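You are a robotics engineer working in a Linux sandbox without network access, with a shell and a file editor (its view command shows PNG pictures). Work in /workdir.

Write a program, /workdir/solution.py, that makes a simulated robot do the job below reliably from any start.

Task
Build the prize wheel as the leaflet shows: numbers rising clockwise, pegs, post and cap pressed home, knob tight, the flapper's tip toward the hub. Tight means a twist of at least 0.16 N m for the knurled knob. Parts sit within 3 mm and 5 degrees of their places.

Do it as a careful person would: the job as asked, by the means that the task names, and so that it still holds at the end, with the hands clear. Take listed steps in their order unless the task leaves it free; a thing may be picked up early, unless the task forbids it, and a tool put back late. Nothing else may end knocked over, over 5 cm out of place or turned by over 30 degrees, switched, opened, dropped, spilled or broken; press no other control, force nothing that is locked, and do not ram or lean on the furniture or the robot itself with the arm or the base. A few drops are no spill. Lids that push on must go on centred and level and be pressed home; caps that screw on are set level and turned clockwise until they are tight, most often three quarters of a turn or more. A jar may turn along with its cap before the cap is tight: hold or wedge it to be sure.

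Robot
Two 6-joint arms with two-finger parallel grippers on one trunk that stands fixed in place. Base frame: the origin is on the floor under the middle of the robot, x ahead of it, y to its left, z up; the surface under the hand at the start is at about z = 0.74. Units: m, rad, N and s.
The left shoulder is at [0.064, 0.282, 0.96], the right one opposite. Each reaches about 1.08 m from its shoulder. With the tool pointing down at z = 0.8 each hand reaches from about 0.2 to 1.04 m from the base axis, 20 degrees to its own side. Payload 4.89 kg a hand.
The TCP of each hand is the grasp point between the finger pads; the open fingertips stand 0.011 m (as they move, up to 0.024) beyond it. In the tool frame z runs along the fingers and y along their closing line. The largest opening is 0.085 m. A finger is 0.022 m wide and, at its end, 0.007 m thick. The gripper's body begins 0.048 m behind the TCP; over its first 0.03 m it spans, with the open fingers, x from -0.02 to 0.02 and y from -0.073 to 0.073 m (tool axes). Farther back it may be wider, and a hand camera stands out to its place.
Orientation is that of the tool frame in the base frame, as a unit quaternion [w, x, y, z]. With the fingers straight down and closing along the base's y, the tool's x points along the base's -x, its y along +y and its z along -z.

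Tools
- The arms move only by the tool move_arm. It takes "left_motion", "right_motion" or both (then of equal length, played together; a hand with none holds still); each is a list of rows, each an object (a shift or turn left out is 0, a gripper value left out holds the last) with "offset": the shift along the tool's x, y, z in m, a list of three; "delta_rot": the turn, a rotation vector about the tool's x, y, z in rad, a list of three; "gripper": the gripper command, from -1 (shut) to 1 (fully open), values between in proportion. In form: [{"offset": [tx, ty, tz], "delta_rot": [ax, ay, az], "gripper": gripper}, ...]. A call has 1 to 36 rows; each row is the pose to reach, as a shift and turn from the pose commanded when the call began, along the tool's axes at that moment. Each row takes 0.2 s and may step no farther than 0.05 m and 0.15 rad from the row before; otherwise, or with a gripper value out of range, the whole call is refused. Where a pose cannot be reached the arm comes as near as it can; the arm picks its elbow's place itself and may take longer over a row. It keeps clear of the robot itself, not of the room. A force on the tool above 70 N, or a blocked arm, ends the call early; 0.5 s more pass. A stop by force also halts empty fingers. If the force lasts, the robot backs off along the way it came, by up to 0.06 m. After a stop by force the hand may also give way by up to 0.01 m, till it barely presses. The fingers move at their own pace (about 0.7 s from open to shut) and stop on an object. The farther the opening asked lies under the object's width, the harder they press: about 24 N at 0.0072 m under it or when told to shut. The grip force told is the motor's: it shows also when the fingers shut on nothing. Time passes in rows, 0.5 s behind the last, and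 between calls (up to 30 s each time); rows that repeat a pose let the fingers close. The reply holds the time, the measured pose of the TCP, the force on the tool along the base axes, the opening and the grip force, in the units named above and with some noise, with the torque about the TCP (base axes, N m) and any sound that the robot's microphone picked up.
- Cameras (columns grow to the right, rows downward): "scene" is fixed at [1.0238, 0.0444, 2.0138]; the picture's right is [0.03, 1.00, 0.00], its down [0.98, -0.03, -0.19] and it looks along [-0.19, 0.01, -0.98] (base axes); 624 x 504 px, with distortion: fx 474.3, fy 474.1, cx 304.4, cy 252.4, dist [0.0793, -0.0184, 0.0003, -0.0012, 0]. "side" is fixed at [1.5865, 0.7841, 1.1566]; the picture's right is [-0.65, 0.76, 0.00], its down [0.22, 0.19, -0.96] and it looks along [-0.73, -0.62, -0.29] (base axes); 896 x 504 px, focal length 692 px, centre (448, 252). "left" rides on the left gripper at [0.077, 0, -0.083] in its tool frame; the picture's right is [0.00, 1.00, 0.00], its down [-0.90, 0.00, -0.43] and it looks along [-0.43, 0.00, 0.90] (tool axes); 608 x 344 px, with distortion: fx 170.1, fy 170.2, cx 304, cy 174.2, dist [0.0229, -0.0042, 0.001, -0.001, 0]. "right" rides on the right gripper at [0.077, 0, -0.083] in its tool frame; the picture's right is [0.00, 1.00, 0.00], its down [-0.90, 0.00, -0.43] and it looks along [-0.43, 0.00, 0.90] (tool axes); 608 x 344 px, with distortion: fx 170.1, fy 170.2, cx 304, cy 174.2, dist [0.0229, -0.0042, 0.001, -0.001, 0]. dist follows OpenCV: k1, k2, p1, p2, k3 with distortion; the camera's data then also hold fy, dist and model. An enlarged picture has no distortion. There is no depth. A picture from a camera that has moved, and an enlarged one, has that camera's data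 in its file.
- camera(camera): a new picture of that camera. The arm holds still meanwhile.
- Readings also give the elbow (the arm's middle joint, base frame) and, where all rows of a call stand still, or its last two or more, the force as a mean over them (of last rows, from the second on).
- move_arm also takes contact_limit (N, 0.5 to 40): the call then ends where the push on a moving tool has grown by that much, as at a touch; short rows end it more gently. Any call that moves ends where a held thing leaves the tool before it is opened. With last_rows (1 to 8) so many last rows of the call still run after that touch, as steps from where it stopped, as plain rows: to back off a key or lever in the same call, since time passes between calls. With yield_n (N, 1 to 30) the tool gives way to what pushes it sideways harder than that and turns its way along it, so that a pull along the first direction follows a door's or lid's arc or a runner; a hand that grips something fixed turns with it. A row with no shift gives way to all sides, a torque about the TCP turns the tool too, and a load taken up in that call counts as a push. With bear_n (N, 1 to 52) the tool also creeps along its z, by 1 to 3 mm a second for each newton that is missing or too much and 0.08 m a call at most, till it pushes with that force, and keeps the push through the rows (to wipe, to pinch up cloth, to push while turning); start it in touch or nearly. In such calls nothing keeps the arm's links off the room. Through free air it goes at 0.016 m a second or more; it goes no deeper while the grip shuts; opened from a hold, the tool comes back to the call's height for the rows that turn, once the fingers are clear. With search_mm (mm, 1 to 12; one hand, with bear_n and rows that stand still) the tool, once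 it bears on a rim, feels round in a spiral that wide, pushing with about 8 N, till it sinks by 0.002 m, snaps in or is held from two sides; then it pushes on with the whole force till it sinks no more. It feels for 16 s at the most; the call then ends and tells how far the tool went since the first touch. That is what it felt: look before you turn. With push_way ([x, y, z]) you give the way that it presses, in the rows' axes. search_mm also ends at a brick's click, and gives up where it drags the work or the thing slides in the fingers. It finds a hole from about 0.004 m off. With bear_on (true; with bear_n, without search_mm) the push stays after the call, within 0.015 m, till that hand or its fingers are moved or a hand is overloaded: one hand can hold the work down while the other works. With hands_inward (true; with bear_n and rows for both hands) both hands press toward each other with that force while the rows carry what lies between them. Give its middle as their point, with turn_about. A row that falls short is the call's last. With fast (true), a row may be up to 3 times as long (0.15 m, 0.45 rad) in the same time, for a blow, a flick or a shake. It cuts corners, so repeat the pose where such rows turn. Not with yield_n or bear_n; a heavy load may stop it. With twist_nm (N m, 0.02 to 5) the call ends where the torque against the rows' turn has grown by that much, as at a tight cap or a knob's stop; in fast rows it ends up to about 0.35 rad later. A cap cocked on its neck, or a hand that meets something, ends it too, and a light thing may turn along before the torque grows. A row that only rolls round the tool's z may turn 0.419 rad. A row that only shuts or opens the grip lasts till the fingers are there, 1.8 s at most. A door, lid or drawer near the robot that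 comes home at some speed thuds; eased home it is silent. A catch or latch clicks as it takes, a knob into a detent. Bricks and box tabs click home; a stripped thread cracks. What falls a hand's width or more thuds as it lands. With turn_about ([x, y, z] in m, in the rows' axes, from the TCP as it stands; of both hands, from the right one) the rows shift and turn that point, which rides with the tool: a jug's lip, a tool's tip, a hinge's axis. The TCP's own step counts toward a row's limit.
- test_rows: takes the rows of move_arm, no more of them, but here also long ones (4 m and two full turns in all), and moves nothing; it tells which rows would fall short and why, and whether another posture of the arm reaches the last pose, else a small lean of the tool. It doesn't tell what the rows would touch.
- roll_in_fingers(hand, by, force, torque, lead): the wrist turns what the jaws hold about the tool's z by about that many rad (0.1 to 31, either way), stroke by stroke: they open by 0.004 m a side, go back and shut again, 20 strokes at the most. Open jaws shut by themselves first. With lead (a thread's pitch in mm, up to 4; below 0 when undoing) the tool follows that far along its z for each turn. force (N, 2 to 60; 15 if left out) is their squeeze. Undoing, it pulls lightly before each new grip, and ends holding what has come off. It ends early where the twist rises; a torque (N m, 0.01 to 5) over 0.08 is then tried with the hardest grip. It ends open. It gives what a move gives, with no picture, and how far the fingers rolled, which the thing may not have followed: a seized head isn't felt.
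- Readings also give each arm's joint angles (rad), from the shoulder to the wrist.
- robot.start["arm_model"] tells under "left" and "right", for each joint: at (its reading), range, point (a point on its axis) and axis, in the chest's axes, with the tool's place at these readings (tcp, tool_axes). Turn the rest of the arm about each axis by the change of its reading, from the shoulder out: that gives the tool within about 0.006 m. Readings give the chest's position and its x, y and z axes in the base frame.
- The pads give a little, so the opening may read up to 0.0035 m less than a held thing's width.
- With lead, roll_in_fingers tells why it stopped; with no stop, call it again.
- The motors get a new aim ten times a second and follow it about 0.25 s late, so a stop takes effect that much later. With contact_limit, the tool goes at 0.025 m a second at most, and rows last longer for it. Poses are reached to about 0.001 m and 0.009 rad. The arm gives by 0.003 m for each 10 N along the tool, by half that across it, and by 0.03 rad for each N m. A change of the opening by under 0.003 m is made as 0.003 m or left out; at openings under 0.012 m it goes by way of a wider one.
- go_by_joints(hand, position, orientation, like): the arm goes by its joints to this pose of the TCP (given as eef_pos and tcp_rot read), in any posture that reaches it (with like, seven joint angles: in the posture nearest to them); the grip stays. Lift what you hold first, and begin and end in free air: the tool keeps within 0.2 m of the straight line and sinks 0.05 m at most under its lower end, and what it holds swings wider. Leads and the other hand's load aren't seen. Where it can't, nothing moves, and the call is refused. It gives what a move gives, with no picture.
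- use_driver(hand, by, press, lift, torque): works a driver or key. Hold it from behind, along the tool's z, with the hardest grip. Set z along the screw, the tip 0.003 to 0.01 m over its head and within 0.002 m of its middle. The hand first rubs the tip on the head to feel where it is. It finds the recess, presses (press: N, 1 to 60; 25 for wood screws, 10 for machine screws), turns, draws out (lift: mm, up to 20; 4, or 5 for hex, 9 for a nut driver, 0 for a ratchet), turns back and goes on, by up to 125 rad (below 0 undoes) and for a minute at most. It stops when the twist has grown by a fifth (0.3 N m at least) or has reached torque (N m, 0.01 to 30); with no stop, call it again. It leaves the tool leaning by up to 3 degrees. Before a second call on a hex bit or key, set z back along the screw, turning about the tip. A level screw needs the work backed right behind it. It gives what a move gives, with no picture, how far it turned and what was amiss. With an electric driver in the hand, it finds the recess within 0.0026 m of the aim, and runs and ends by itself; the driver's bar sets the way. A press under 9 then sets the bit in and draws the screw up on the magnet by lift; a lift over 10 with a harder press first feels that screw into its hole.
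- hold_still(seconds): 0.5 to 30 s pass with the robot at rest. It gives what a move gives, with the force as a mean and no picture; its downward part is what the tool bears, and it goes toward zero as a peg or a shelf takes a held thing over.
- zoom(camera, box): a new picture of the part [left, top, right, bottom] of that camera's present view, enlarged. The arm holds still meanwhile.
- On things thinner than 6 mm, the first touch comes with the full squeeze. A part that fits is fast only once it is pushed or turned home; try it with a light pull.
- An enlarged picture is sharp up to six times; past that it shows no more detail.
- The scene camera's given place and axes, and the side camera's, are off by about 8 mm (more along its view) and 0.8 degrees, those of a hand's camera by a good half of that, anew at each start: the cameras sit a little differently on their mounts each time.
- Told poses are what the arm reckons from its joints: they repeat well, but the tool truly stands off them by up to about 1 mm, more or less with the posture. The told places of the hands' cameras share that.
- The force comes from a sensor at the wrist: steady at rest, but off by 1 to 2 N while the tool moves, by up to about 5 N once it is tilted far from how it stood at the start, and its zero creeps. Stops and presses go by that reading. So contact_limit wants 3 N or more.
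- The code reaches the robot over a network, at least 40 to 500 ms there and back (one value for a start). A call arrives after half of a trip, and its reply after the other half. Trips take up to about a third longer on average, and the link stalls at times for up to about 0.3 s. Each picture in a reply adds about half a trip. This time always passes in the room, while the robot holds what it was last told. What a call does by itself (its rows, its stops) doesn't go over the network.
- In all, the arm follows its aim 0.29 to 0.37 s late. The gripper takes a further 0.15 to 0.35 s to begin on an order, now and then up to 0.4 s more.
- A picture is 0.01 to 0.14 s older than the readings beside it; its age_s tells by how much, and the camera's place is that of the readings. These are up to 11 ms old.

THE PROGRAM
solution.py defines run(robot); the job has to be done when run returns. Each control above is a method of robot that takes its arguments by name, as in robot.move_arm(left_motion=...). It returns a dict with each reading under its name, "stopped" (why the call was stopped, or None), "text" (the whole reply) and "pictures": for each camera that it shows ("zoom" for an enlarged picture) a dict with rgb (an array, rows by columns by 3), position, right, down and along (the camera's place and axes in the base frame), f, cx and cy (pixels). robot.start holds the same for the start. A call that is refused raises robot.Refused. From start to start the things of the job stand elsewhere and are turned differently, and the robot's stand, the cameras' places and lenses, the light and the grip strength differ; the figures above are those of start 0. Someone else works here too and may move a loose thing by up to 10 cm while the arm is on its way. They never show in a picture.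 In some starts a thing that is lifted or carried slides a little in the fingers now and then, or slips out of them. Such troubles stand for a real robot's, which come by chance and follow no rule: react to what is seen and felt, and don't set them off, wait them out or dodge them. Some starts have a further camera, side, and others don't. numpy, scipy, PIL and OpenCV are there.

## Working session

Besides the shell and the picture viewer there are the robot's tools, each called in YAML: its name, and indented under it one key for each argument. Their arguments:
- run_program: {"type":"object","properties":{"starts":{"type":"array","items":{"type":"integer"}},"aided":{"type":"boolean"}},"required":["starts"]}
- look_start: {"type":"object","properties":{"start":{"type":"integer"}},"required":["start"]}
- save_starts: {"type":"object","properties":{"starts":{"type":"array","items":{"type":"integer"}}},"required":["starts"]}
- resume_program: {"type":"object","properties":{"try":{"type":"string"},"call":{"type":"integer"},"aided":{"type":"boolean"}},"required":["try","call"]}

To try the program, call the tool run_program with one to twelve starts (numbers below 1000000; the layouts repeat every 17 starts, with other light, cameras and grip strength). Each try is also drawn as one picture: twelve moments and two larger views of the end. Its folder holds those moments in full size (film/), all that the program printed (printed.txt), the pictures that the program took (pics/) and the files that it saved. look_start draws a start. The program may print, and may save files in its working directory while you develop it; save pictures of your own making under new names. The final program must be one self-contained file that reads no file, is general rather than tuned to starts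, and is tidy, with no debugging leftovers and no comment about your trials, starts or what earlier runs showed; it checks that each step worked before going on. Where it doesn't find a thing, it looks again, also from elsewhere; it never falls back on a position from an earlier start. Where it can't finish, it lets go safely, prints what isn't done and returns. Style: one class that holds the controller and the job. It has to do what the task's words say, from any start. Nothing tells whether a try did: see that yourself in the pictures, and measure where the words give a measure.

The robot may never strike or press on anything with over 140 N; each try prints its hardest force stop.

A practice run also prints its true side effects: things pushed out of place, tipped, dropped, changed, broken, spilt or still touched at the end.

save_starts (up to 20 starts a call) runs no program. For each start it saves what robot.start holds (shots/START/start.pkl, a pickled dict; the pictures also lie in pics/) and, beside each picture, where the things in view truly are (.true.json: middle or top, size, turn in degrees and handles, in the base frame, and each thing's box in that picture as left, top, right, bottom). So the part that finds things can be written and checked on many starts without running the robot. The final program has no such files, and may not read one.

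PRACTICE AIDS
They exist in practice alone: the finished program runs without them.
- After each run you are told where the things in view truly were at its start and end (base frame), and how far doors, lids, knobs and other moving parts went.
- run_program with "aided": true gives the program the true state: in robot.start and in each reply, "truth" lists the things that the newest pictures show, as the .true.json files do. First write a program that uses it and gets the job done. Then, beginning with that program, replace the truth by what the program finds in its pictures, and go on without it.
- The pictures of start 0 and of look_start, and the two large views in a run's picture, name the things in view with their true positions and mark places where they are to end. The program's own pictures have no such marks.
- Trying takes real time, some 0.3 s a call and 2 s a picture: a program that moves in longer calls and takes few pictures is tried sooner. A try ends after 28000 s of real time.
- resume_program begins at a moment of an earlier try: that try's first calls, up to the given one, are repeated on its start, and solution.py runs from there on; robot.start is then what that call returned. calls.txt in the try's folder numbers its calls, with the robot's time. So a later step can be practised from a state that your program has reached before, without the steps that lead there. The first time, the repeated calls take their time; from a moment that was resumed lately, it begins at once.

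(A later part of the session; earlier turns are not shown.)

```bash
cd /workdir; wc -l src/*.py; cat src/a_head.py; cat src/b_kit.py
```

```text
  218 src/a_head.py
  171 src/b_kit.py
  137 src/c_link.py
  112 src/d_arm.py
  116 src/e_fit.py
  129 src/f_find.py
  169 src/g_plan.py
  221 src/h_eye.py
  271 src/i_job.py
   82 src/z_dev.py
 1626 total
"""Builds the prize wheel of the leaflet with two arms.

The scene camera charts the table, and the hand cameras measure each part and its seat by fitting
known outlines to their pictures. A planner chooses hand, grasp and way. Each part is looked at in
the hand, felt into its seat and checked there before the next step begins.
"""
from types import SimpleNamespace as Record

import cv2
import numpy as np
from scipy.spatial import ConvexHull
from scipy.spatial.transform import Rotation

MM = 0.001
DEG = np.pi / 180
UP = np.array([0.0, 0.0, 1.0])
TABLE = 0.74
HANDS = ("left", "right")


# ---------------------------------------------------------------- rigid poses (4 x 4)

def pose(place=(0, 0, 0), axes=np.eye(3)):
    T = np.eye(4)
    T[:3, :3], T[:3, 3] = axes, place
    return T


def shift(x=0.0, y=0.0, z=0.0):
    return pose((x, y, z))


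def turn(x=0.0, y=0.0, z=0.0):
    return pose(axes=cv2.Rodrigues(np.array([x, y, z], float))[0])


def inverse(T):
    return pose(-T[:3, :3].T @ T[:3, 3], T[:3, :3].T)


def carry(T, points):
    return points @ T[:3, :3].T + T[:3, 3]


def rotvec(T):
    return Rotation.from_matrix(T[..., :3, :3]).as_rotvec()


def nudged(T, twist):
    """T shifted by twist[:3] and turned about its own origin by twist[3:], in outer axes."""
    return pose(T[:3, 3] + twist[:3], turn(*twist[3:])[:3, :3] @ T[:3, :3])


def twist_between(A, B):
    return np.r_[B[:3, 3] - A[:3, 3], rotvec(B @ inverse(A))]


def heading(T):
    return float(np.arctan2(T[1, 0], T[0, 0]))


def wrap(angle, period=2 * np.pi):
    return (angle + period / 2) % period - period / 2


def norm(v):
    return np.linalg.norm(v, axis=-1)


def unit(v):
    return v / np.maximum(norm(v), 1e-12)[..., None]


def polar(radius, angle):
    return np.stack([radius * np.cos(angle), radius * np.sin(angle)], -1)


def spins(count):
    return np.array([turn(z=2 * np.pi * k / count) for k in range(count)])


def grid(*axes):
    return np.stack(np.meshgrid(*axes, indexing="ij"), -1).reshape(-1, len(axes)).astype(float)


def span(reach, step):
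    return np.arange(-round(reach / step), round(reach / step) + 1) * step


# ---------------------------------------------------------------- shapes (measures in mm)
# A shape holds edge samples (point, tangent, the normals of the two faces, whether the edge
# shows also where it is no outline), the cones whose outline depends on the view, and convex
# solids.

BEVELS = unit(np.delete(grid(*[(-1, 0, 1)] * 3), 13, 0))


def solid(corners):
    normals = np.unique(np.vstack([ConvexHull(corners).equations[:, :3], BEVELS]).round(6), axis=0)
    return Record(corners=corners, normals=normals, offsets=(corners @ normals.T).max(0))


def placed(solids, T):
    return [Record(corners=carry(T, s.corners), normals=s.normals @ T[:3, :3].T,
                   offsets=s.offsets + s.normals @ T[:3, :3].T @ T[:3, 3]) for s in solids]


def shape(edges=(), cones=(), solids=()):
    return Record(edges=np.vstack([np.zeros((0, 13)), *edges]), cones=list(cones), solids=list(solids))


def joined(*shapes):
    return shape([s.edges for s in shapes], [c for s in shapes for c in s.cones],
                 [b for s in shapes for b in s.solids])


def moved(body, T):
    """An upright shape, shifted and turned about the vertical."""
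    vectors = [body.edges[:, k:k + 3] @ T[:3, :3].T for k in (3, 6, 9)]
    cones = [np.r_[carry(T, np.r_[c[:2], 0])[:2], c[2:] + (0, T[2, 3], 0, T[2, 3])] for c in body.cones]
    return shape([np.c_[carry(T, body.edges[:, :3]), *vectors, body.edges[:, 12]]], cones, placed(body.solids, T))


def circle(radius, z, at, below=(0, 1), above=(0, 1), crisp=True):
    count = 12 * int(np.clip(2 + radius // 5.3, 2, 14))
    out = np.c_[polar(1, np.arange(count) * 2 * np.pi / count), np.zeros(count)]
    faces = [out * n[0] + UP * n[1] for n in (below, above)]
    return np.c_[(out * radius + [*at, z]) * MM, np.cross(UP, out), *faces, np.full(count, crisp)]


def ring(radius, z, at=(0, 0)):
    """A hole's mouth or a painted line."""
    return shape([circle(radius, z, at)])


def lathe(profile, at=(0, 0), crisp=()):
    """A convex body of revolution; the profile lists (radius, z) from the bottom up."""
    profile = np.array(profile, float)
    steps = np.diff(profile, axis=0)
    normals = [(0, -1), *unit(np.c_[steps[:, 1], -steps[:, 0]]), (0, 1)]
    edges = [circle(r, z, at, normals[k], normals[k + 1], k in crisp) for k, (r, z) in enumerate(profile)]
    cones = [np.r_[at, profile[k], profile[k + 1]] * MM for k in range(len(steps)) if steps[k, 1] > 0.9]
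    rim = polar(1, np.arange(24) * np.pi / 12)
    widest = np.flatnonzero(profile[:, 0] == profile[:, 0].max())[-1]
    rings = (profile[widest, 0], profile[0, 1]), profile[widest], profile[-1]
    if profile[0, 0] < profile[widest, 0] - 0.1:
        rings = profile[0], *rings[1:]
    return shape(edges, cones, [solid(np.vstack([np.c_[rim * r + at, np.full(24, z)] for r, z in rings]) * MM)])


def prism(outline, low, high, spacing=2.0, crisp=True):
    """A convex, anticlockwise outline drawn up from low to high."""
    outline = np.array(outline, float)
    edges = []
    for a, b in zip(outline, np.roll(outline, -1, 0)):
        count = int(norm(b - a) / spacing + 0.77) or 1
        points = a + np.outer((np.arange(count) + 0.5) / count, b - a)
        along = np.r_[unit(b - a), 0]
        for z, face, shows in ((low, -UP, False), (high, UP, crisp)):
            rest = np.r_[along, np.cross(along, UP), face, shows]
            edges.append(np.c_[points * MM, np.full(count, z * MM), np.tile(rest, (count, 1))])
    for before, a, b in zip(np.roll(outline, 1, 0), outline, np.roll(outline, -1, 0)):
        faces = [np.cross(np.r_[unit(d), 0], UP) for d in (a - before, b - a)]
        if faces[0] @ faces[1] < 0.9:
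            edges += [np.r_[np.r_[a, z] * MM, UP, *faces, 0] for z in np.linspace(low, high, 6)[1:-1]]
    corners = [np.r_[p, z] for p in outline for z in (low, high)]
    return shape(edges, solids=[solid(np.array(corners) * MM)])


def block(x, y, z, spacing=2.0, crisp=True):
    return prism([(x[0], y[0]), (x[1], y[0]), (x[1], y[1]), (x[0], y[1])], *z, spacing, crisp)


def hidden(solids, points, eye, margin=0.3 * MM):
    """Which points have one of the solids between them and the eye."""
    out = np.zeros(len(points), bool)
    rays = eye - points
    for s in solids:
        beyond = s.normals @ eye > s.offsets - margin
        room = s.offsets - margin - points @ s.normals.T
        near = np.flatnonzero(~(room[:, beyond] < 0).any(1))
        rate = rays[near] @ s.normals.T
        t = room[near] / np.where(np.abs(rate) < 1e-12, 1e-12, rate)
        out[near] |= np.where(rate < 0, t, 0).max(1) < np.where(rate >= 0, t, 1).min(1)
    return out


def gaps(solids, centres, radii, most):
    """The free room between each sphere and the solids, up to most."""
    out = np.full(len(centres), most)
    low, high = ((centres + sign * (radii + most)[:, None]).T.copy() for sign in (-1, 1))
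    for s in solids:
        near = np.flatnonzero(low[2] < s.corners[:, 2].max())
        for k in (0, 1):
            near = near[(low[k, near] < s.corners[:, k].max()) & (high[k, near] > s.corners[:, k].min())]
        out[near] = np.minimum(out[near], (centres[near] @ s.normals.T - s.offsets).max(1) - radii[near])
    return out


def outline_of(body, eye):
    """Points and tangents of the edges that a shape shows to an eye in its frame."""
    e = body.edges
    first, second = (((eye - e[:, :3]) * e[:, k:k + 3]).sum(1) > 0 for k in (6, 9))
    rows = [e[(first != second) | (first & (e[:, 12] > 0)), :6]]
    for x, y, r0, z0, r1, z1 in body.cones:
        away = eye[:2] - (x, y)
        cosine = (r0 + (r1 - r0) / (z1 - z0) * (eye[2] - z0)) / max(norm(away), 1e-9)
        if abs(cosine) < 1:
            count = int((z1 - z0) / (1.3 * MM)) + 1
            for angle in np.arctan2(away[1], away[0]) + np.array([-1, 1]) * np.arccos(cosine):
                a, b = (np.r_[polar(r, angle) + (x, y), z] for r, z in ((r0, z0), (r1, z1)))
                points = a + np.outer((np.arange(count) + 0.5) / count, b - a)
                rows.append(np.c_[points, np.tile(unit(b - a), (count, 1))])
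    rows = np.vstack(rows)
    rows = rows[~hidden(body.solids, rows[:, :3], eye)]
    return rows[:, :3], rows[:, 3:]


# ---------------------------------------------------------------- the robot

MIRROR = dict(left=np.array([1, -1, 1]), right=np.ones(3))  # the left arm is the right one's mirror image
SHOULDER = np.array([0.06, -0.42, 0.96])
UPPER_ARM, FOREARM, WRIST_ASIDE, WRIST_LINK, HAND_LENGTH = 0.425, 0.392, 0.134, 0.1, 0.242
JOINT_LIMITS = np.array([(-1.6, 1.6), (-0.7, 1.85), (0.22, 2.6), (-1.25, 1.25), (0.4, 2.74), (-3.0, 3.0)]).T
DOWN = pose(axes=np.diag([-1.0, 1.0, -1.0]))
PARKED = {hand: shift(*MIRROR[hand] * (0.42, -0.45, 1.12)) @ DOWN for hand in HANDS}
# Spheres along upper arm, elbow, forearm and wrist: shares of the two long limbs, the offset to the
# inner side, the share of the wrist's link, and the radius with a margin.
ARM_SPHERES = np.array([*[(k, 0, 0.138, 0, 0.058) for k in np.linspace(0.3, 0.9, 8)],
                        *[(1, 0, k, 0, 0.066) for k in (0.03, 0.09, 0.145)],
                        *[(1, k, 0.007, 0, 0.05) for k in np.linspace(0.1, 0.9, 9)], (1, 1, 0, 0, 0.072),
                        *[(1, 1, k, 0, 0.055) for k in (-0.025, 0.05, 0.09)],
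                        *[(1, 1, 0.134, k, 0.055) for k in (-0.25, 0.1, 0.5, 1.1)]])
HOVER, CLOSE, WAY_ROOM = 50 * MM, 14 * MM, 20 * MM
TURN_COST, STAGE_COST, DRAG_COST, GRAZE_COST = 1.0, 2.5, 5.0, 6.0
ROW_SHIFT, ROW_TURN = 40 * MM, 0.12
GIVE = np.array([0.15, 0.15, 0.3]) * MM  # of the arm, for each newton
OPEN, PAD_HALF = 85.2 * MM, 11 * MM
GROUND = placed(block((-2000, 2000), (-2000, 2000), (-99, 0), 999).solids, shift(z=TABLE))
HAND = block((-22, 22), (-75, 75), (-85, 25)).solids + block((-60, 100), (-50, 50), (-300, -80)).solids


def fingertip(width):
    """How far the fingers reach beyond the TCP at this opening."""
    return (np.sqrt(57.15 ** 2 - (width / MM / 2 - 6.3) ** 2) - 33.3) * MM


def hand_spheres(width):
    """Spheres (x, y, z, radius) that fill the hand; all but the fingers' hold a margin."""
    y, tip = width / MM / 2, fingertip(width) / MM
    side = [(x, y + 3.3, tip - 3.3 - back, 3.3) for x in (-7.7, -2.6, 2.6, 7.7) for back in (0, 5, 10, 16, 23, 30)]
    side += [(x, y + 8.3, tip - back, 5) for x in (-2.5, 2.5) for back in (11, 18, 26, 34)]
    side += [(x, y + out, tip - back, 12) for x in (-6, 6) for out, back in ((9, 47), (23, 54))]
    side += [(0, y / 2 + 16, tip - 65, 24), (0, y / 2 + 30, tip - 72, 24), (0, 50, -80, 28), (0, 14, -70, 25),
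             (-38, 14, -102, 27), (83, 14, -101, 26)]
    middle = [(55, 0, -112, 24), (0, 0, -112, 48), *[(0, 0, -back, 50) for back in (150, 190, 230, 270)]]
    return np.vstack([side, np.array(side) * (1, -1, 1, 1), middle]) * MM


def fingers(width):
    """Solids around the fingers, which hide things from the hand's camera."""
    y, tip = width / MM / 2, fingertip(width) / MM
    parts = ((12, [(y - 0.8, tip + 1), (y + 8, tip + 1), (y + 15, tip - 6), (y + 15, tip - 40), (y - 0.8, tip - 40)]),
             (21, [(y - 3, tip - 36), (y + 30, tip - 40), (76, -70), (0, -70), (0, -47)]))
    return [solid(np.array([(x, side * y, z) for x in (-half, half) for y, z in outline]) * MM)
            for side in (-1, 1) for half, outline in parts]


# ---------------------------------------------------------------- the kit (measures in mm)

SOCKET, PEG_CIRCLE, SEGMENT_CIRCLE, POST_IN_RACK = 142, 109.4, 73, 112
HOLES = polar(PEG_CIRCLE, np.arange(6) * 60 * DEG)

BASE = joined(lathe([(94, 0), (95, 1), (95, 10), (94.4, 11.4), (93, 12)]),
              block((80, 130), (-17.4, 17.4), (0, 12.3), crisp=False),
              lathe([(18, 0), (18, 21), (17, 22)], (SOCKET, 0)), ring(4.3, 22, (SOCKET, 0)),
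              shape(solids=lathe([(92, 12), (30, 22)]).solids),
              lathe([(5, 22), (5, 72)]), lathe([(4.2, 72), (4.2, 82.5), (3, 84)]))
BEARING = joined(lathe([(23.4, 0), (24, 0.6), (24, 9.2), (23.2, 10)]), ring(6.7, 10))
WHEEL = joined(lathe([(118, 0), (118, 12)], crisp=(1,)), lathe([(19, 12), (19, 23.2), (18.2, 24)]),
               ring(5.8, 24))
MOUTHS = joined(*[ring(3.1, 12, at) for at in HOLES])
RIBS = shape([moved(block((42, 98), (-1.4, 1.4), (12, 14.5), 3.0, False), spin).edges for spin in spins(6)])
SEGMENT = prism(np.vstack([polar(98.5, np.linspace(-28.8, 28.8, 13) * DEG), [(45.8, 24), (45.8, -24)]])
                - (SEGMENT_CIRCLE, 0), 0, 11.4)
PEG = joined(lathe([(1.8, 0), (3, 1.5), (3, 10)]), lathe([(5, 10), (5, 34.3), (3.7, 36)]))
COVER = joined(lathe([(55, 0), (55, 4.2), (54.4, 4.8)]), ring(47, 4.8), ring(50, 4.8),
               lathe([(19.8, 4.8), (19.8, 15.2), (19, 16)]), ring(5.8, 16))
KNOB = lathe([(15.3, 0), (16.3, 1), (16.3, 11.5), (14.4, 14.7), (7.2, 17)])
POST = joined(lathe([(2.8, -12), (4, -10.5), (4, 0)]), lathe([(8, 0), (8, 35)], crisp=(1,)),
              lathe([(3.5, 35), (3.5, 51), (2.2, 53)]))
FLAPPER = joined(lathe([(9.8, 0), (10.5, 0.8), (10.5, 9.3), (9.8, 10)]), ring(3.9, 10),
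                 prism([(5, -8.3), (39.6, -1), (39.6, 1), (5, 8.3)], 0, 10, 1.3, False))
CAP = lathe([(8.6, 0), (9, 0.5), (9, 12), (6.5, 14.4), (3, 15.8)])
RACK = block((-133, 133), (-15, 15), (0, 15))
LEAN = turn(y=60 * DEG)
LEAFLET = joined(block((-297, 0), (-210, 210), (-2, 0), 5.0), shape(solids=placed([solid(np.array(
    [(x, y, z) for x, z in ((-3, 0), (-151, 255), (-240, 0)) for y in (-205, 205)]) * MM)], inverse(LEAN))))

# Brightness, red over green and green over blue, as log ratios to the bare table: middle and spread.
COLOURS = dict(
    red=((-0.95, 1.35, 0.1), (0.7, 0.65, 0.45)), yellow=((-0.42, 0.14, 1.65), (0.35, 0.15, 0.65)),
    green=((-0.86, -1.45, 0.4), (0.45, 0.65, 0.3)), white=((0.33, -0.05, -0.1), (0.2, 0.07, 0.08)),
    blue=((-0.7, -1.15, -0.77), (0.45, 0.55, 0.35)), orange=((-0.6, 0.6, 1.25), (0.45, 0.2, 0.7)),
    wood=((-0.3, 0.165, 0.45), (0.6, 0.1, 0.3)), brass=((-0.7, 0.16, 1.05), (1.2, 0.2, 0.72)),
    steel=((-0.35, -0.1, -0.17), (1.1, 0.08, 0.11)), black=((-1.35, -0.07, -0.15), (0.8, 0.28, 0.38)),
    enamel=((-1.05, -0.58, 0.0), (0.75, 0.48, 0.22)), teak=((-0.7, 0.22, 0.13), (0.9, 0.14, 0.22)))


def grasps(width, low, angles=(0,), tilts=(0, 12, 24, 35, 45), at=(0, 0), askew=0):
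    """Tool poses over a resting part. The closing line is level, at one of the angles to the part's
    y; the tool leans about it by a tilt, either way, and the pads end low above the part's foot.
    Fingers that come askew need a wider span and turn the part square as they close."""
    tip, out = fingertip(width * MM), []
    for angle, tilt in grid(angles, np.union1d(tilts, np.negative(tilts))) * DEG:
        tool = turn(z=angle) @ DOWN @ turn(y=tilt)
        touch = carry(tool, np.array([-8 * MM * np.clip(tilt / (15 * DEG), -1, 1), 0, tip - 3 * MM]))
        lowest = carry(tool, np.array([(side * PAD_HALF, 0, tip) for side in (-1, 1)]))[:, 2].min()
        there, tool = shift(*np.array(at) * MM), shift(*-touch[:2], low * MM - lowest) @ tool
        out.append(Record(tool=there @ turn(z=askew * DEG) @ tool, square=there @ tool, width=width * MM, tilt=tilt,
                          span=width * MM + 2 * PAD_HALF * abs(askew) * DEG, rough=False))
    return out


def kind(body, colour, turns=1, holds=(), rough=(), rest=np.eye(4)):
    """A sort of thing. It rests on the table in the pose rest, and turns headings tell it apart.
    The rough grasps only serve to get it out of a tight place."""
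    corners = np.vstack([s.corners for s in body.solids])
    holds = [Record(**{**vars(hold), "tool": inverse(rest) @ hold.tool, "square": inverse(rest) @ hold.square, "rough": k > 0})
             for k, some in enumerate((holds, rough)) for hold in some]
    return Record(body=body, colour=colour, turns=turns, holds=holds, rest=rest, corners=corners,
                  radius=norm(carry(rest, corners)[:, :2]).max())


PEG_HOLDS = grasps(10, 0.8, (0, 180), (0, 15, 25, 35, 45), (9, 0)) + grasps(10, 0.8, (0, 180), (0, 20), (-2, 0)) \
    + [hold for y in (-7, 0, 7) for hold in grasps(36, 1, (90, 270), (0,), (-2, y))] \
    + grasps(36, 0.8, (90, 270), (20, 40), (-2, 0))
PEG_ROUGH = [hold for x in (-3, 4, 11) for askew in (-32, -16, 16, 32)
             for hold in grasps(10, 0.8, (0, 180), (0, 15, 30, 45), (x, 0), askew)] \
    + [hold for x in (-12, 18) for askew in (-20, 0, 20) for hold in grasps(10, 0.8, (0, 180), (0,), (x, 0), askew)]
SEGMENTS = [f"segment {k + 1}" for k in range(6)]
PEGS = [f"peg {k + 1}" for k in range(6)]
KINDS = dict(
    base=kind(BASE, "enamel", 24),
    wheel=kind(WHEEL, "wood", 1, grasps(38, 14)),
    rack=kind(RACK, "teak", 72),
    leaflet=kind(LEAFLET, None, 120, rest=LEAN),
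    cover=kind(COVER, "black", 1, grasps(39.6, 6.8)),
    **{name: kind(SEGMENT, colour, 36, grasps(52.7, 5.5, (90, 270), at=(-0.9, 0)))
       for name, colour in zip(SEGMENTS, ("red", "yellow", "green", "white", "blue", "orange"))},
    post=kind(POST, "steel", 1, grasps(16, 12, tilts=(0, 12, 24))),
    bearing=kind(BEARING, "steel", 1, grasps(48, 1.8)),
    knob=kind(KNOB, "brass", 1, grasps(32.6, 3.5)),
    flapper=kind(FLAPPER, "red", 24, grasps(21, 1.8, (0, 180))),
    cap=kind(CAP, "black", 1, grasps(18, 2.5)),
    **dict.fromkeys(PEGS, kind(PEG, "brass", 24, PEG_HOLDS, PEG_ROUGH,
                               shift(z=5 * MM) @ turn(y=90 * DEG) @ shift(z=-20 * MM))))

# Where each part belongs: on which thing, and the poses in its frame that would do.
ROUND = spins(24)
SEATS = dict(
    bearing=("base", shift(z=22 * MM) @ ROUND),
    wheel=("base", shift(z=32 * MM) @ ROUND),
    cover=("base", shift(z=56 * MM) @ ROUND),
    knob=("base", shift(z=72 * MM) @ ROUND),
    post=("base", shift(SOCKET * MM, 0, 21.5 * MM) @ ROUND),
    flapper=("post", np.array([shift(z=35 * MM) @ turn(z=np.pi)])),
    cap=("post", shift(z=45 * MM) @ ROUND),
    **dict.fromkeys(SEGMENTS, ("wheel", turn(z=30 * DEG) @ spins(6) @ shift(SEGMENT_CIRCLE * MM, 0, 12 * MM))),
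    **dict.fromkeys(PEGS, ("wheel", np.vstack([shift(*at * MM, 2 * MM) @ ROUND for at in HOLES]))))
# How far above its seat each part first meets a rim, how near it comes under a light touch, and
# how near it is under a firm push once it is home, if it has to be pressed or screwed there.
FITTINGS = {name: Record(entry=entry * MM, within=within * MM, home=home and home * MM) for names, entry, within, home in (
    (["bearing"], 62, 4, None), (["wheel"], 52, 4, None), (SEGMENTS, 4, 2.2, None), (PEGS, 10, 6.3, -3),
    (["cover"], 28, 4, None), (["knob"], 12, 10.8, 2.5), (["post"], 12, 6, 0.3), (["flapper"], 18, 5, None),
    (["cap"], 8, 5, 0.5)) for name in names}
THREAD_START, THREAD_LEAD, TIGHT = 9.6 * MM, 1.25, 0.24
STEPS = [["bearing"], ["wheel"], *[[name] for name in SEGMENTS], PEGS, ["cover"], ["knob"], ["post"], ["flapper"], ["cap"]]
SKIRT = lathe([(118, -32), (118, 0)]).solids + lathe([(103, 12), (103, 16)]).solids
BUILT = lathe([(121, 0), (121, 46)]).solids + lathe([(116, 46), (116, 72)]).solids

# ---------------------------------------------------------------- pictures

COLOUR_PLANES = np.array([[0.25, 0.25, 0.25], [0.9, -0.9, 0], [0.5, 0.5, -1.0]], np.float32)
TONE_PLANES = np.array([[1 / 3, 1 / 3, 1 / 3], [1, -1, 0], [0, 1, -1]], np.float32)
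DARK, GAMMA, EDGE_FLOOR, PIXEL_SHIFT = 14, 1.5, 0.012, -0.5
CELL, CHART_CORNER, CHART_SIZE, CHART_LEVEL = 2 * MM, np.array([0.1, -0.85]), (600, 850), TABLE + 9 * MM
```

```bash
cd /workdir; cat src/c_link.py; cat src/d_arm.py
```

```text
class Trouble(Exception):
    """A step did not work out."""


class WheelBuilder:
    """The controller and the job."""

    def __init__(self, robot):
        self.robot = robot
        self.reading = dict(robot.start)
        self.lens = {camera: self.view_of(robot.start["pictures"][camera]) for camera in ("scene", *HANDS)}
        self.mount = {hand: inverse(self.tool(hand)) @ self.lens[hand].told for hand in HANDS}
        self.trim = dict.fromkeys(self.lens, np.eye(4))  # from each camera's told pose to its true one
        self.unloaded = dict.fromkeys(HANDS, np.zeros(3))  # the force that each hand reads in free air
        self.things = {}
        self.held = None
        self.home = set()  # the parts that are pressed or screwed home
        self.heard = ""
        self.table = None
        self.doubt = 0  # setbacks since the last progress; they make the planner try other ways
        self.chance = np.random.default_rng(0)

    def set_thing(self, name, T, seat=None):
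        """Records where a thing is. A seat is its pose on the thing that carries it."""
        skirt = SKIRT if name == "wheel" and seat is not None else []
        self.things[name] = Record(T=T, seat=seat, solids=placed(KINDS[name].body.solids + skirt, T))
        for other, thing in self.things.items():
            if thing.seat is not None and SEATS[other][0] == name:
                self.set_thing(other, T @ thing.seat, thing.seat)

    def move_thing(self, name, T):
        seat = self.things[name].seat
        self.set_thing(name, T, seat if seat is None else inverse(self.things[SEATS[name][0]].T) @ T)

    def fitted(self, name):
        return name in self.things and self.things[name].seat is not None

    # ------------------------------------------------------------ moving

    def call(self, control, **arguments):
        try:
            reply = getattr(self.robot, control)(**arguments)
        except self.robot.Refused as refusal:
            raise Trouble(f"{control} was refused: {refusal}")
        self.reading.update(reply)
        self.heard += str(reply.get("heard", ""))
        if self.held:
            name, hand = self.held.name, self.held.hand
            self.set_thing(name, self.tool(hand) @ self.held.grip)
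            if "left the tool" in str(reply.get("stopped")) or self.width(hand) < self.held.width - 5 * MM:
                self.note("DROP", name, self.things[name].T)
                self.held = None
                del self.things[name]
                raise Trouble(f"the {name} slipped out of the fingers")
        return reply

    def tool(self, hand):
        return pose(self.reading[hand + "_eef_pos"], Rotation.from_quat(np.roll(self.reading[hand + "_tcp_rot"], -1)).as_matrix())

    def width(self, hand):
        return self.reading[hand + "_width"]

    def force(self, hand):
        return self.reading[hand + "_force"] - self.unloaded[hand]

    def rows(self, hand, tools, width=None):
        local = inverse(self.tool(hand)) @ np.array(tools)
        grip = {} if width is None else dict(gripper=float(np.clip(2 * width / OPEN - 1, -1, 1)))
        return [dict(offset=T[:3, 3].tolist(), delta_rot=w.tolist(), **grip) for T, w in zip(local, rotvec(local))]

    def move(self, hand, tools, width=None, **options):
        """Plays one row for each pose. Returns whether a touch ended it, as was asked."""
        stopped = self.call("move_arm", **{hand + "_motion": self.rows(hand, tools, width)}, **options)["stopped"]
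        if stopped and "as was asked" not in stopped and "search_mm" not in options:
            raise Trouble(f"the {hand} hand was {stopped}")
        return bool(stopped)

    def follow(self, hand, way, width=None, pace=1.0, **options):
        """Moves the tool along a list of close poses. Returns whether a touch ended it."""
        way = np.array(way)
        steps = np.maximum(norm(np.diff(way[:, :3, 3], axis=0)) / ROW_SHIFT,
                           norm(rotvec(way[1:] @ np.linalg.inv(way[:-1]))) / ROW_TURN) / pace
        done = np.r_[0, np.cumsum(steps + 1e-9)]
        marks = np.interp(np.linspace(0, done[-1], int(done[-1]) + 2)[1:], done, np.arange(len(way)))
        tools = [nudged(way[k], twist_between(way[k], way[k + 1]) * (mark - k))
                 for mark, k in zip(marks, np.minimum(np.int32(marks), len(way) - 2))]
        while tools:
            near = norm(rotvec(inverse(self.tool(hand)) @ np.array(tools[:35]))) < 2.0
            count = np.r_[near, False].argmin()
            batch, tools = tools[:count], tools[count:]
            if self.move(hand, batch + batch[-1:], width, **options):
                return True
            if norm(self.tool(hand)[:3, 3] - batch[-1][:3, 3]) > 8 * MM and not options:
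                raise Trouble(f"the {hand} hand fell short")
        return False

    def slide(self, hand, goal, width=None, **options):
        """Moves the tool in a straight line. Returns whether a touch ended it."""
        return self.follow(hand, self.line(self.tool(hand), goal), width, **options)

    def go(self, hand, way, width=None, pace=1.0):
        """Moves the tool through free air, along a way or straight to a pose."""
        self.follow(hand, way if way.ndim == 3 else self.line(self.tool(hand), way), width, pace)
        self.unloaded[hand] = np.array(self.reading[hand + "_force"])

    def grip(self, hand, width):
        self.move(hand, [self.tool(hand)], width)

    def relax(self, hand):
        """Takes back the push of the arm, which gives like a spring."""
        for _ in range(3):
            if norm(self.force(hand)) > 3:
                self.move(hand, [shift(*self.force(hand) * GIVE) @ self.tool(hand)] * 2)

    def travel(self, hand, goal, width=None):
        """Parks the other hand and brings this one to a pose, over or around all things."""
        other = HANDS[hand == "left"]
        if norm(twist_between(self.tool(other), PARKED[other])) > 0.03:
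            self.go(other, self.route(other, PARKED[other], self.width(other)))
        if norm(twist_between(self.tool(hand), goal)) > 0.002:
            self.go(hand, self.route(hand, goal, max(self.width(hand), width or 0)), width)

    def park(self):
        self.travel("left", PARKED["left"])

    def rise(self):
        """Lifts both hands from where they start and parks them, clear of the view and of all things."""
        motions = {}
        for hand in HANDS:
            start, end = self.tool(hand), PARKED[hand]
            top = pose((*start[:2, 3], end[2, 3]), start[:3, :3])
            tools = [nudged(a, twist_between(a, b) * k / count) for a, b, count in ((start, top, 4), (top, end, 12))
                     for k in range(1, count + 1)]
            motions[hand + "_motion"] = self.rows(hand, tools + [end])
        self.call("move_arm", **motions)

    # ------------------------------------------------------------ the arms and the room around them

    @staticmethod
    def joints_for(hand, tools):
        """Pan, lift, elbow, pitch, bend and roll that give the tool these poses, elbow up."""
        x, z, place = (tools[..., :3, k] * MIRROR[hand] for k in (0, 2, 3))
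        wrist = place - HAND_LENGTH * z - SHOULDER
        pan = np.arctan2(wrist[..., 1], wrist[..., 0]) - np.arcsin(WRIST_ASIDE / np.maximum(norm(wrist[..., :2]), WRIST_ASIDE))
        out = np.stack([np.cos(pan), np.sin(pan), 0 * pan], -1)
        bend = np.arccos(np.clip((z * np.cross(UP, out)).sum(-1), -1, 1))
        pitch = np.arctan2(-(z * out).sum(-1), -z[..., 2])
        back = np.sin(pitch)[..., None] * UP - np.cos(pitch)[..., None] * out
        far, high = ((wrist + WRIST_LINK * back) * out).sum(-1), wrist[..., 2] + WRIST_LINK * back[..., 2]
        elbow = np.arccos(np.clip((far ** 2 + high ** 2 - UPPER_ARM ** 2 - FOREARM ** 2) / (2 * UPPER_ARM * FOREARM), -1, 1))
        lift = np.arctan2(far, high) - np.arctan2(FOREARM * np.sin(elbow), UPPER_ARM + FOREARM * np.cos(elbow))
        roll = np.arctan2((z * np.cross(back, x)).sum(-1), (back * x).sum(-1))
        return np.stack([pan, lift, elbow, pitch, bend, roll], -1)

    @staticmethod
    def arm_at(hand, joints):
        """The tool's poses at rows of joints, and the centres of the spheres that fill the arm."""
        (s1, s2, _, s4, s5, s6), (c1, c2, _, c4, c5, c6) = np.sin(joints).T[..., None], np.cos(joints).T[..., None]
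        slope = joints[:, 1:3].sum(1)[:, None]
        out, aside = np.c_[c1, s1, 0 * c1], np.c_[-s1, c1, 0 * c1]
        upper, fore = UPPER_ARM * (s2 * out + c2 * UP), FOREARM * (np.sin(slope) * out + np.cos(slope) * UP)
        link = c4 * out - s4 * UP
        z = c5 * aside - s5 * (s4 * out + c4 * UP)
        x = -c6 * link - s6 * np.cross(z, link)
        limbs = np.stack([upper, fore, aside, WRIST_LINK * link], 1)
        place = SHOULDER + upper + fore + WRIST_ASIDE * aside + WRIST_LINK * link + HAND_LENGTH * z
        x, z, place = (v * MIRROR[hand] for v in (x, z, place))
        tools = np.tile(np.eye(4), (len(joints), 1, 1))
        tools[:, :3] = np.stack([x, np.cross(z, x), z, place], -1)
        return tools, (SHOULDER + ARM_SPHERES[:, :4] @ limbs) * MIRROR[hand]

    def in_range(self, joints):
        return ((joints > JOINT_LIMITS[0]) & (joints < JOINT_LIMITS[1])).all(-1)

    def solids(self, without=()):
        return [s for name, thing in self.things.items() if name not in without for s in thing.solids]

    def room(self, hand, tools, spheres, solids, most=12 * MM):
        """The free room around each sphere of the hand and the arm, at each pose of the tool."""
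        centres = np.concatenate([spheres[:, :3] @ tools[:, :3, :3].transpose(0, 2, 1) + tools[:, None, :3, 3],
                                  self.arm_at(hand, self.joints_for(hand, tools))[1]], 1)
        radii = np.r_[spheres[:, 3], ARM_SPHERES[:, 4]]
        other = [s for low in (0, -0.12) for s in placed(HAND, shift(z=low) @ PARKED[HANDS[hand == "left"]])]
        room = gaps(solids + other, centres.reshape(-1, 3), np.tile(radii, len(tools)), most).reshape(centres.shape[:2])
        over_table = centres[..., 2] - radii - TABLE - np.where(radii > 40 * MM, 15 * MM, 0)
        return np.where((over_table < 0) | (radii > 20 * MM), np.minimum(room, over_table), room)

    def effort(self, hand, tools, width, solids):
        """How awkward it is to bring the tool straight down to each pose; infinite where it can't be done."""
        joints, above = self.joints_for(hand, tools), self.joints_for(hand, shift(z=HOVER) @ tools)
        able = self.in_range(joints) & self.in_range(above) & (np.abs(joints - above)[:, 5] < 1)
        cost = np.full(len(tools), np.inf)
        if able.any():
            spheres = hand_spheres(width)
            wanted = np.r_[np.maximum(2 * MM + 0.08 * norm(spheres[:, :3]), 5 * MM), [26 * MM] * len(ARM_SPHERES)]
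            room = self.room(hand, tools[able], spheres, solids, 26 * MM)
            tight = np.maximum(1 - room / wanted, 0) ** 3
            _, _, elbow, _, bend, roll = joints[able].T
            posture = 0.02 * roll ** 2 + 0.3 * (bend - np.pi / 2) ** 2 + 2 * np.maximum(elbow - 2.2, 0) \
                + 2 * np.maximum(0.55 - np.minimum(elbow, above[able, 2]), 0)
            blocked = (room < np.where(wanted > 20 * MM, -3 * MM, 0.8 * MM)).any(1)
            cost[able] = np.where(blocked, np.inf, posture + 0.1 * tight.sum(1) + 1.5 * tight[:, wanted > 8 * MM].max(1)
                                  + GRAZE_COST * (room.min(1) < 0.8 * MM))
        return cost + 0.4 * self.doubt * self.chance.random(len(cost))

    def possible(self, hand, tool, width, solids):
        """Whether a pose that differs a little from the planned one will still do."""
        return self.in_range(self.joints_for(hand, tool)) and self.room(hand, tool[None], hand_spheres(width), solids).min() > -4 * MM

    @staticmethod
    def line(start, goal):
        twist = twist_between(start, goal)
        count = int(max(norm(twist[:3]) / (5 * MM), norm(twist[3:]) / 0.03)) + 1
        return np.array([nudged(start, twist * k / count) for k in range(count + 1)])

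    def column(self, hand, tool, height):
        """The joints that raise the tool to a height: straight up, but inward where the arm is too short."""
        joints = self.joints_for(hand, self.line(tool, shift(z=max(height - tool[2, 3], 0)) @ tool))
        joints[:, 1:3] += np.maximum(min(0.3, joints[0, 2]) - joints[:, 2:3], 0) * (-0.48, 1)
        return joints

    def load_spheres(self):
        """Spheres, in the tool's frame, around the part that is held."""
        edges = KINDS[self.held.name].body.edges[:, :3]
        points = carry(self.held.grip, edges[::len(edges) // 100 + 1])
        return np.c_[points, np.full(len(points), 1 * MM)]

    def route(self, hand, goal, width):
        """The lowest free way to the goal: up, over by the joints, and down."""
        start, spheres, solids = self.tool(hand), hand_spheres(width), self.solids()
        if self.held and self.held.hand == hand:
            spheres, solids = np.vstack([spheres, self.load_spheres()]), self.solids([self.held.name])
        ways = []
        for height in TABLE + np.array([0.0, 0.1, 0.13, 0.16, 0.2, 0.25, 0.31, 0.38, 0.45]):
            up, down = self.column(hand, start, height), self.column(hand, goal, height)[::-1]
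            count = int(np.abs(down[0] - up[-1]) @ (1, 0.7, 0.5, 0.4, 0.3, 0.15) / 0.012) + 2
            way = self.arm_at(hand, np.vstack([up, np.linspace(up[-1], down[0], count), down]))[0]
            room = self.room(hand, way, spheres, solids + GROUND, WAY_ROOM).min(1)
            gone = np.r_[0, np.cumsum(norm(np.diff(way[:, :3, 3], axis=0)))]
            wanted = np.minimum(np.minimum(room[0] + 0.1 * gone, room[-1] + 0.1 * (gone[-1] - gone)), WAY_ROOM)
            ways.append(((room - wanted).min(), room.min() - min(room[0], room[-1], 3 * MM), way))
            if ways[-1][0] > -2 * MM:
                return way
        _, spare, way = max(ways, key=lambda entry: entry[1] + 0.1 * entry[0])
        if spare < -2 * MM:
            raise Trouble(f"the {hand} hand has no free way")
        return way
```

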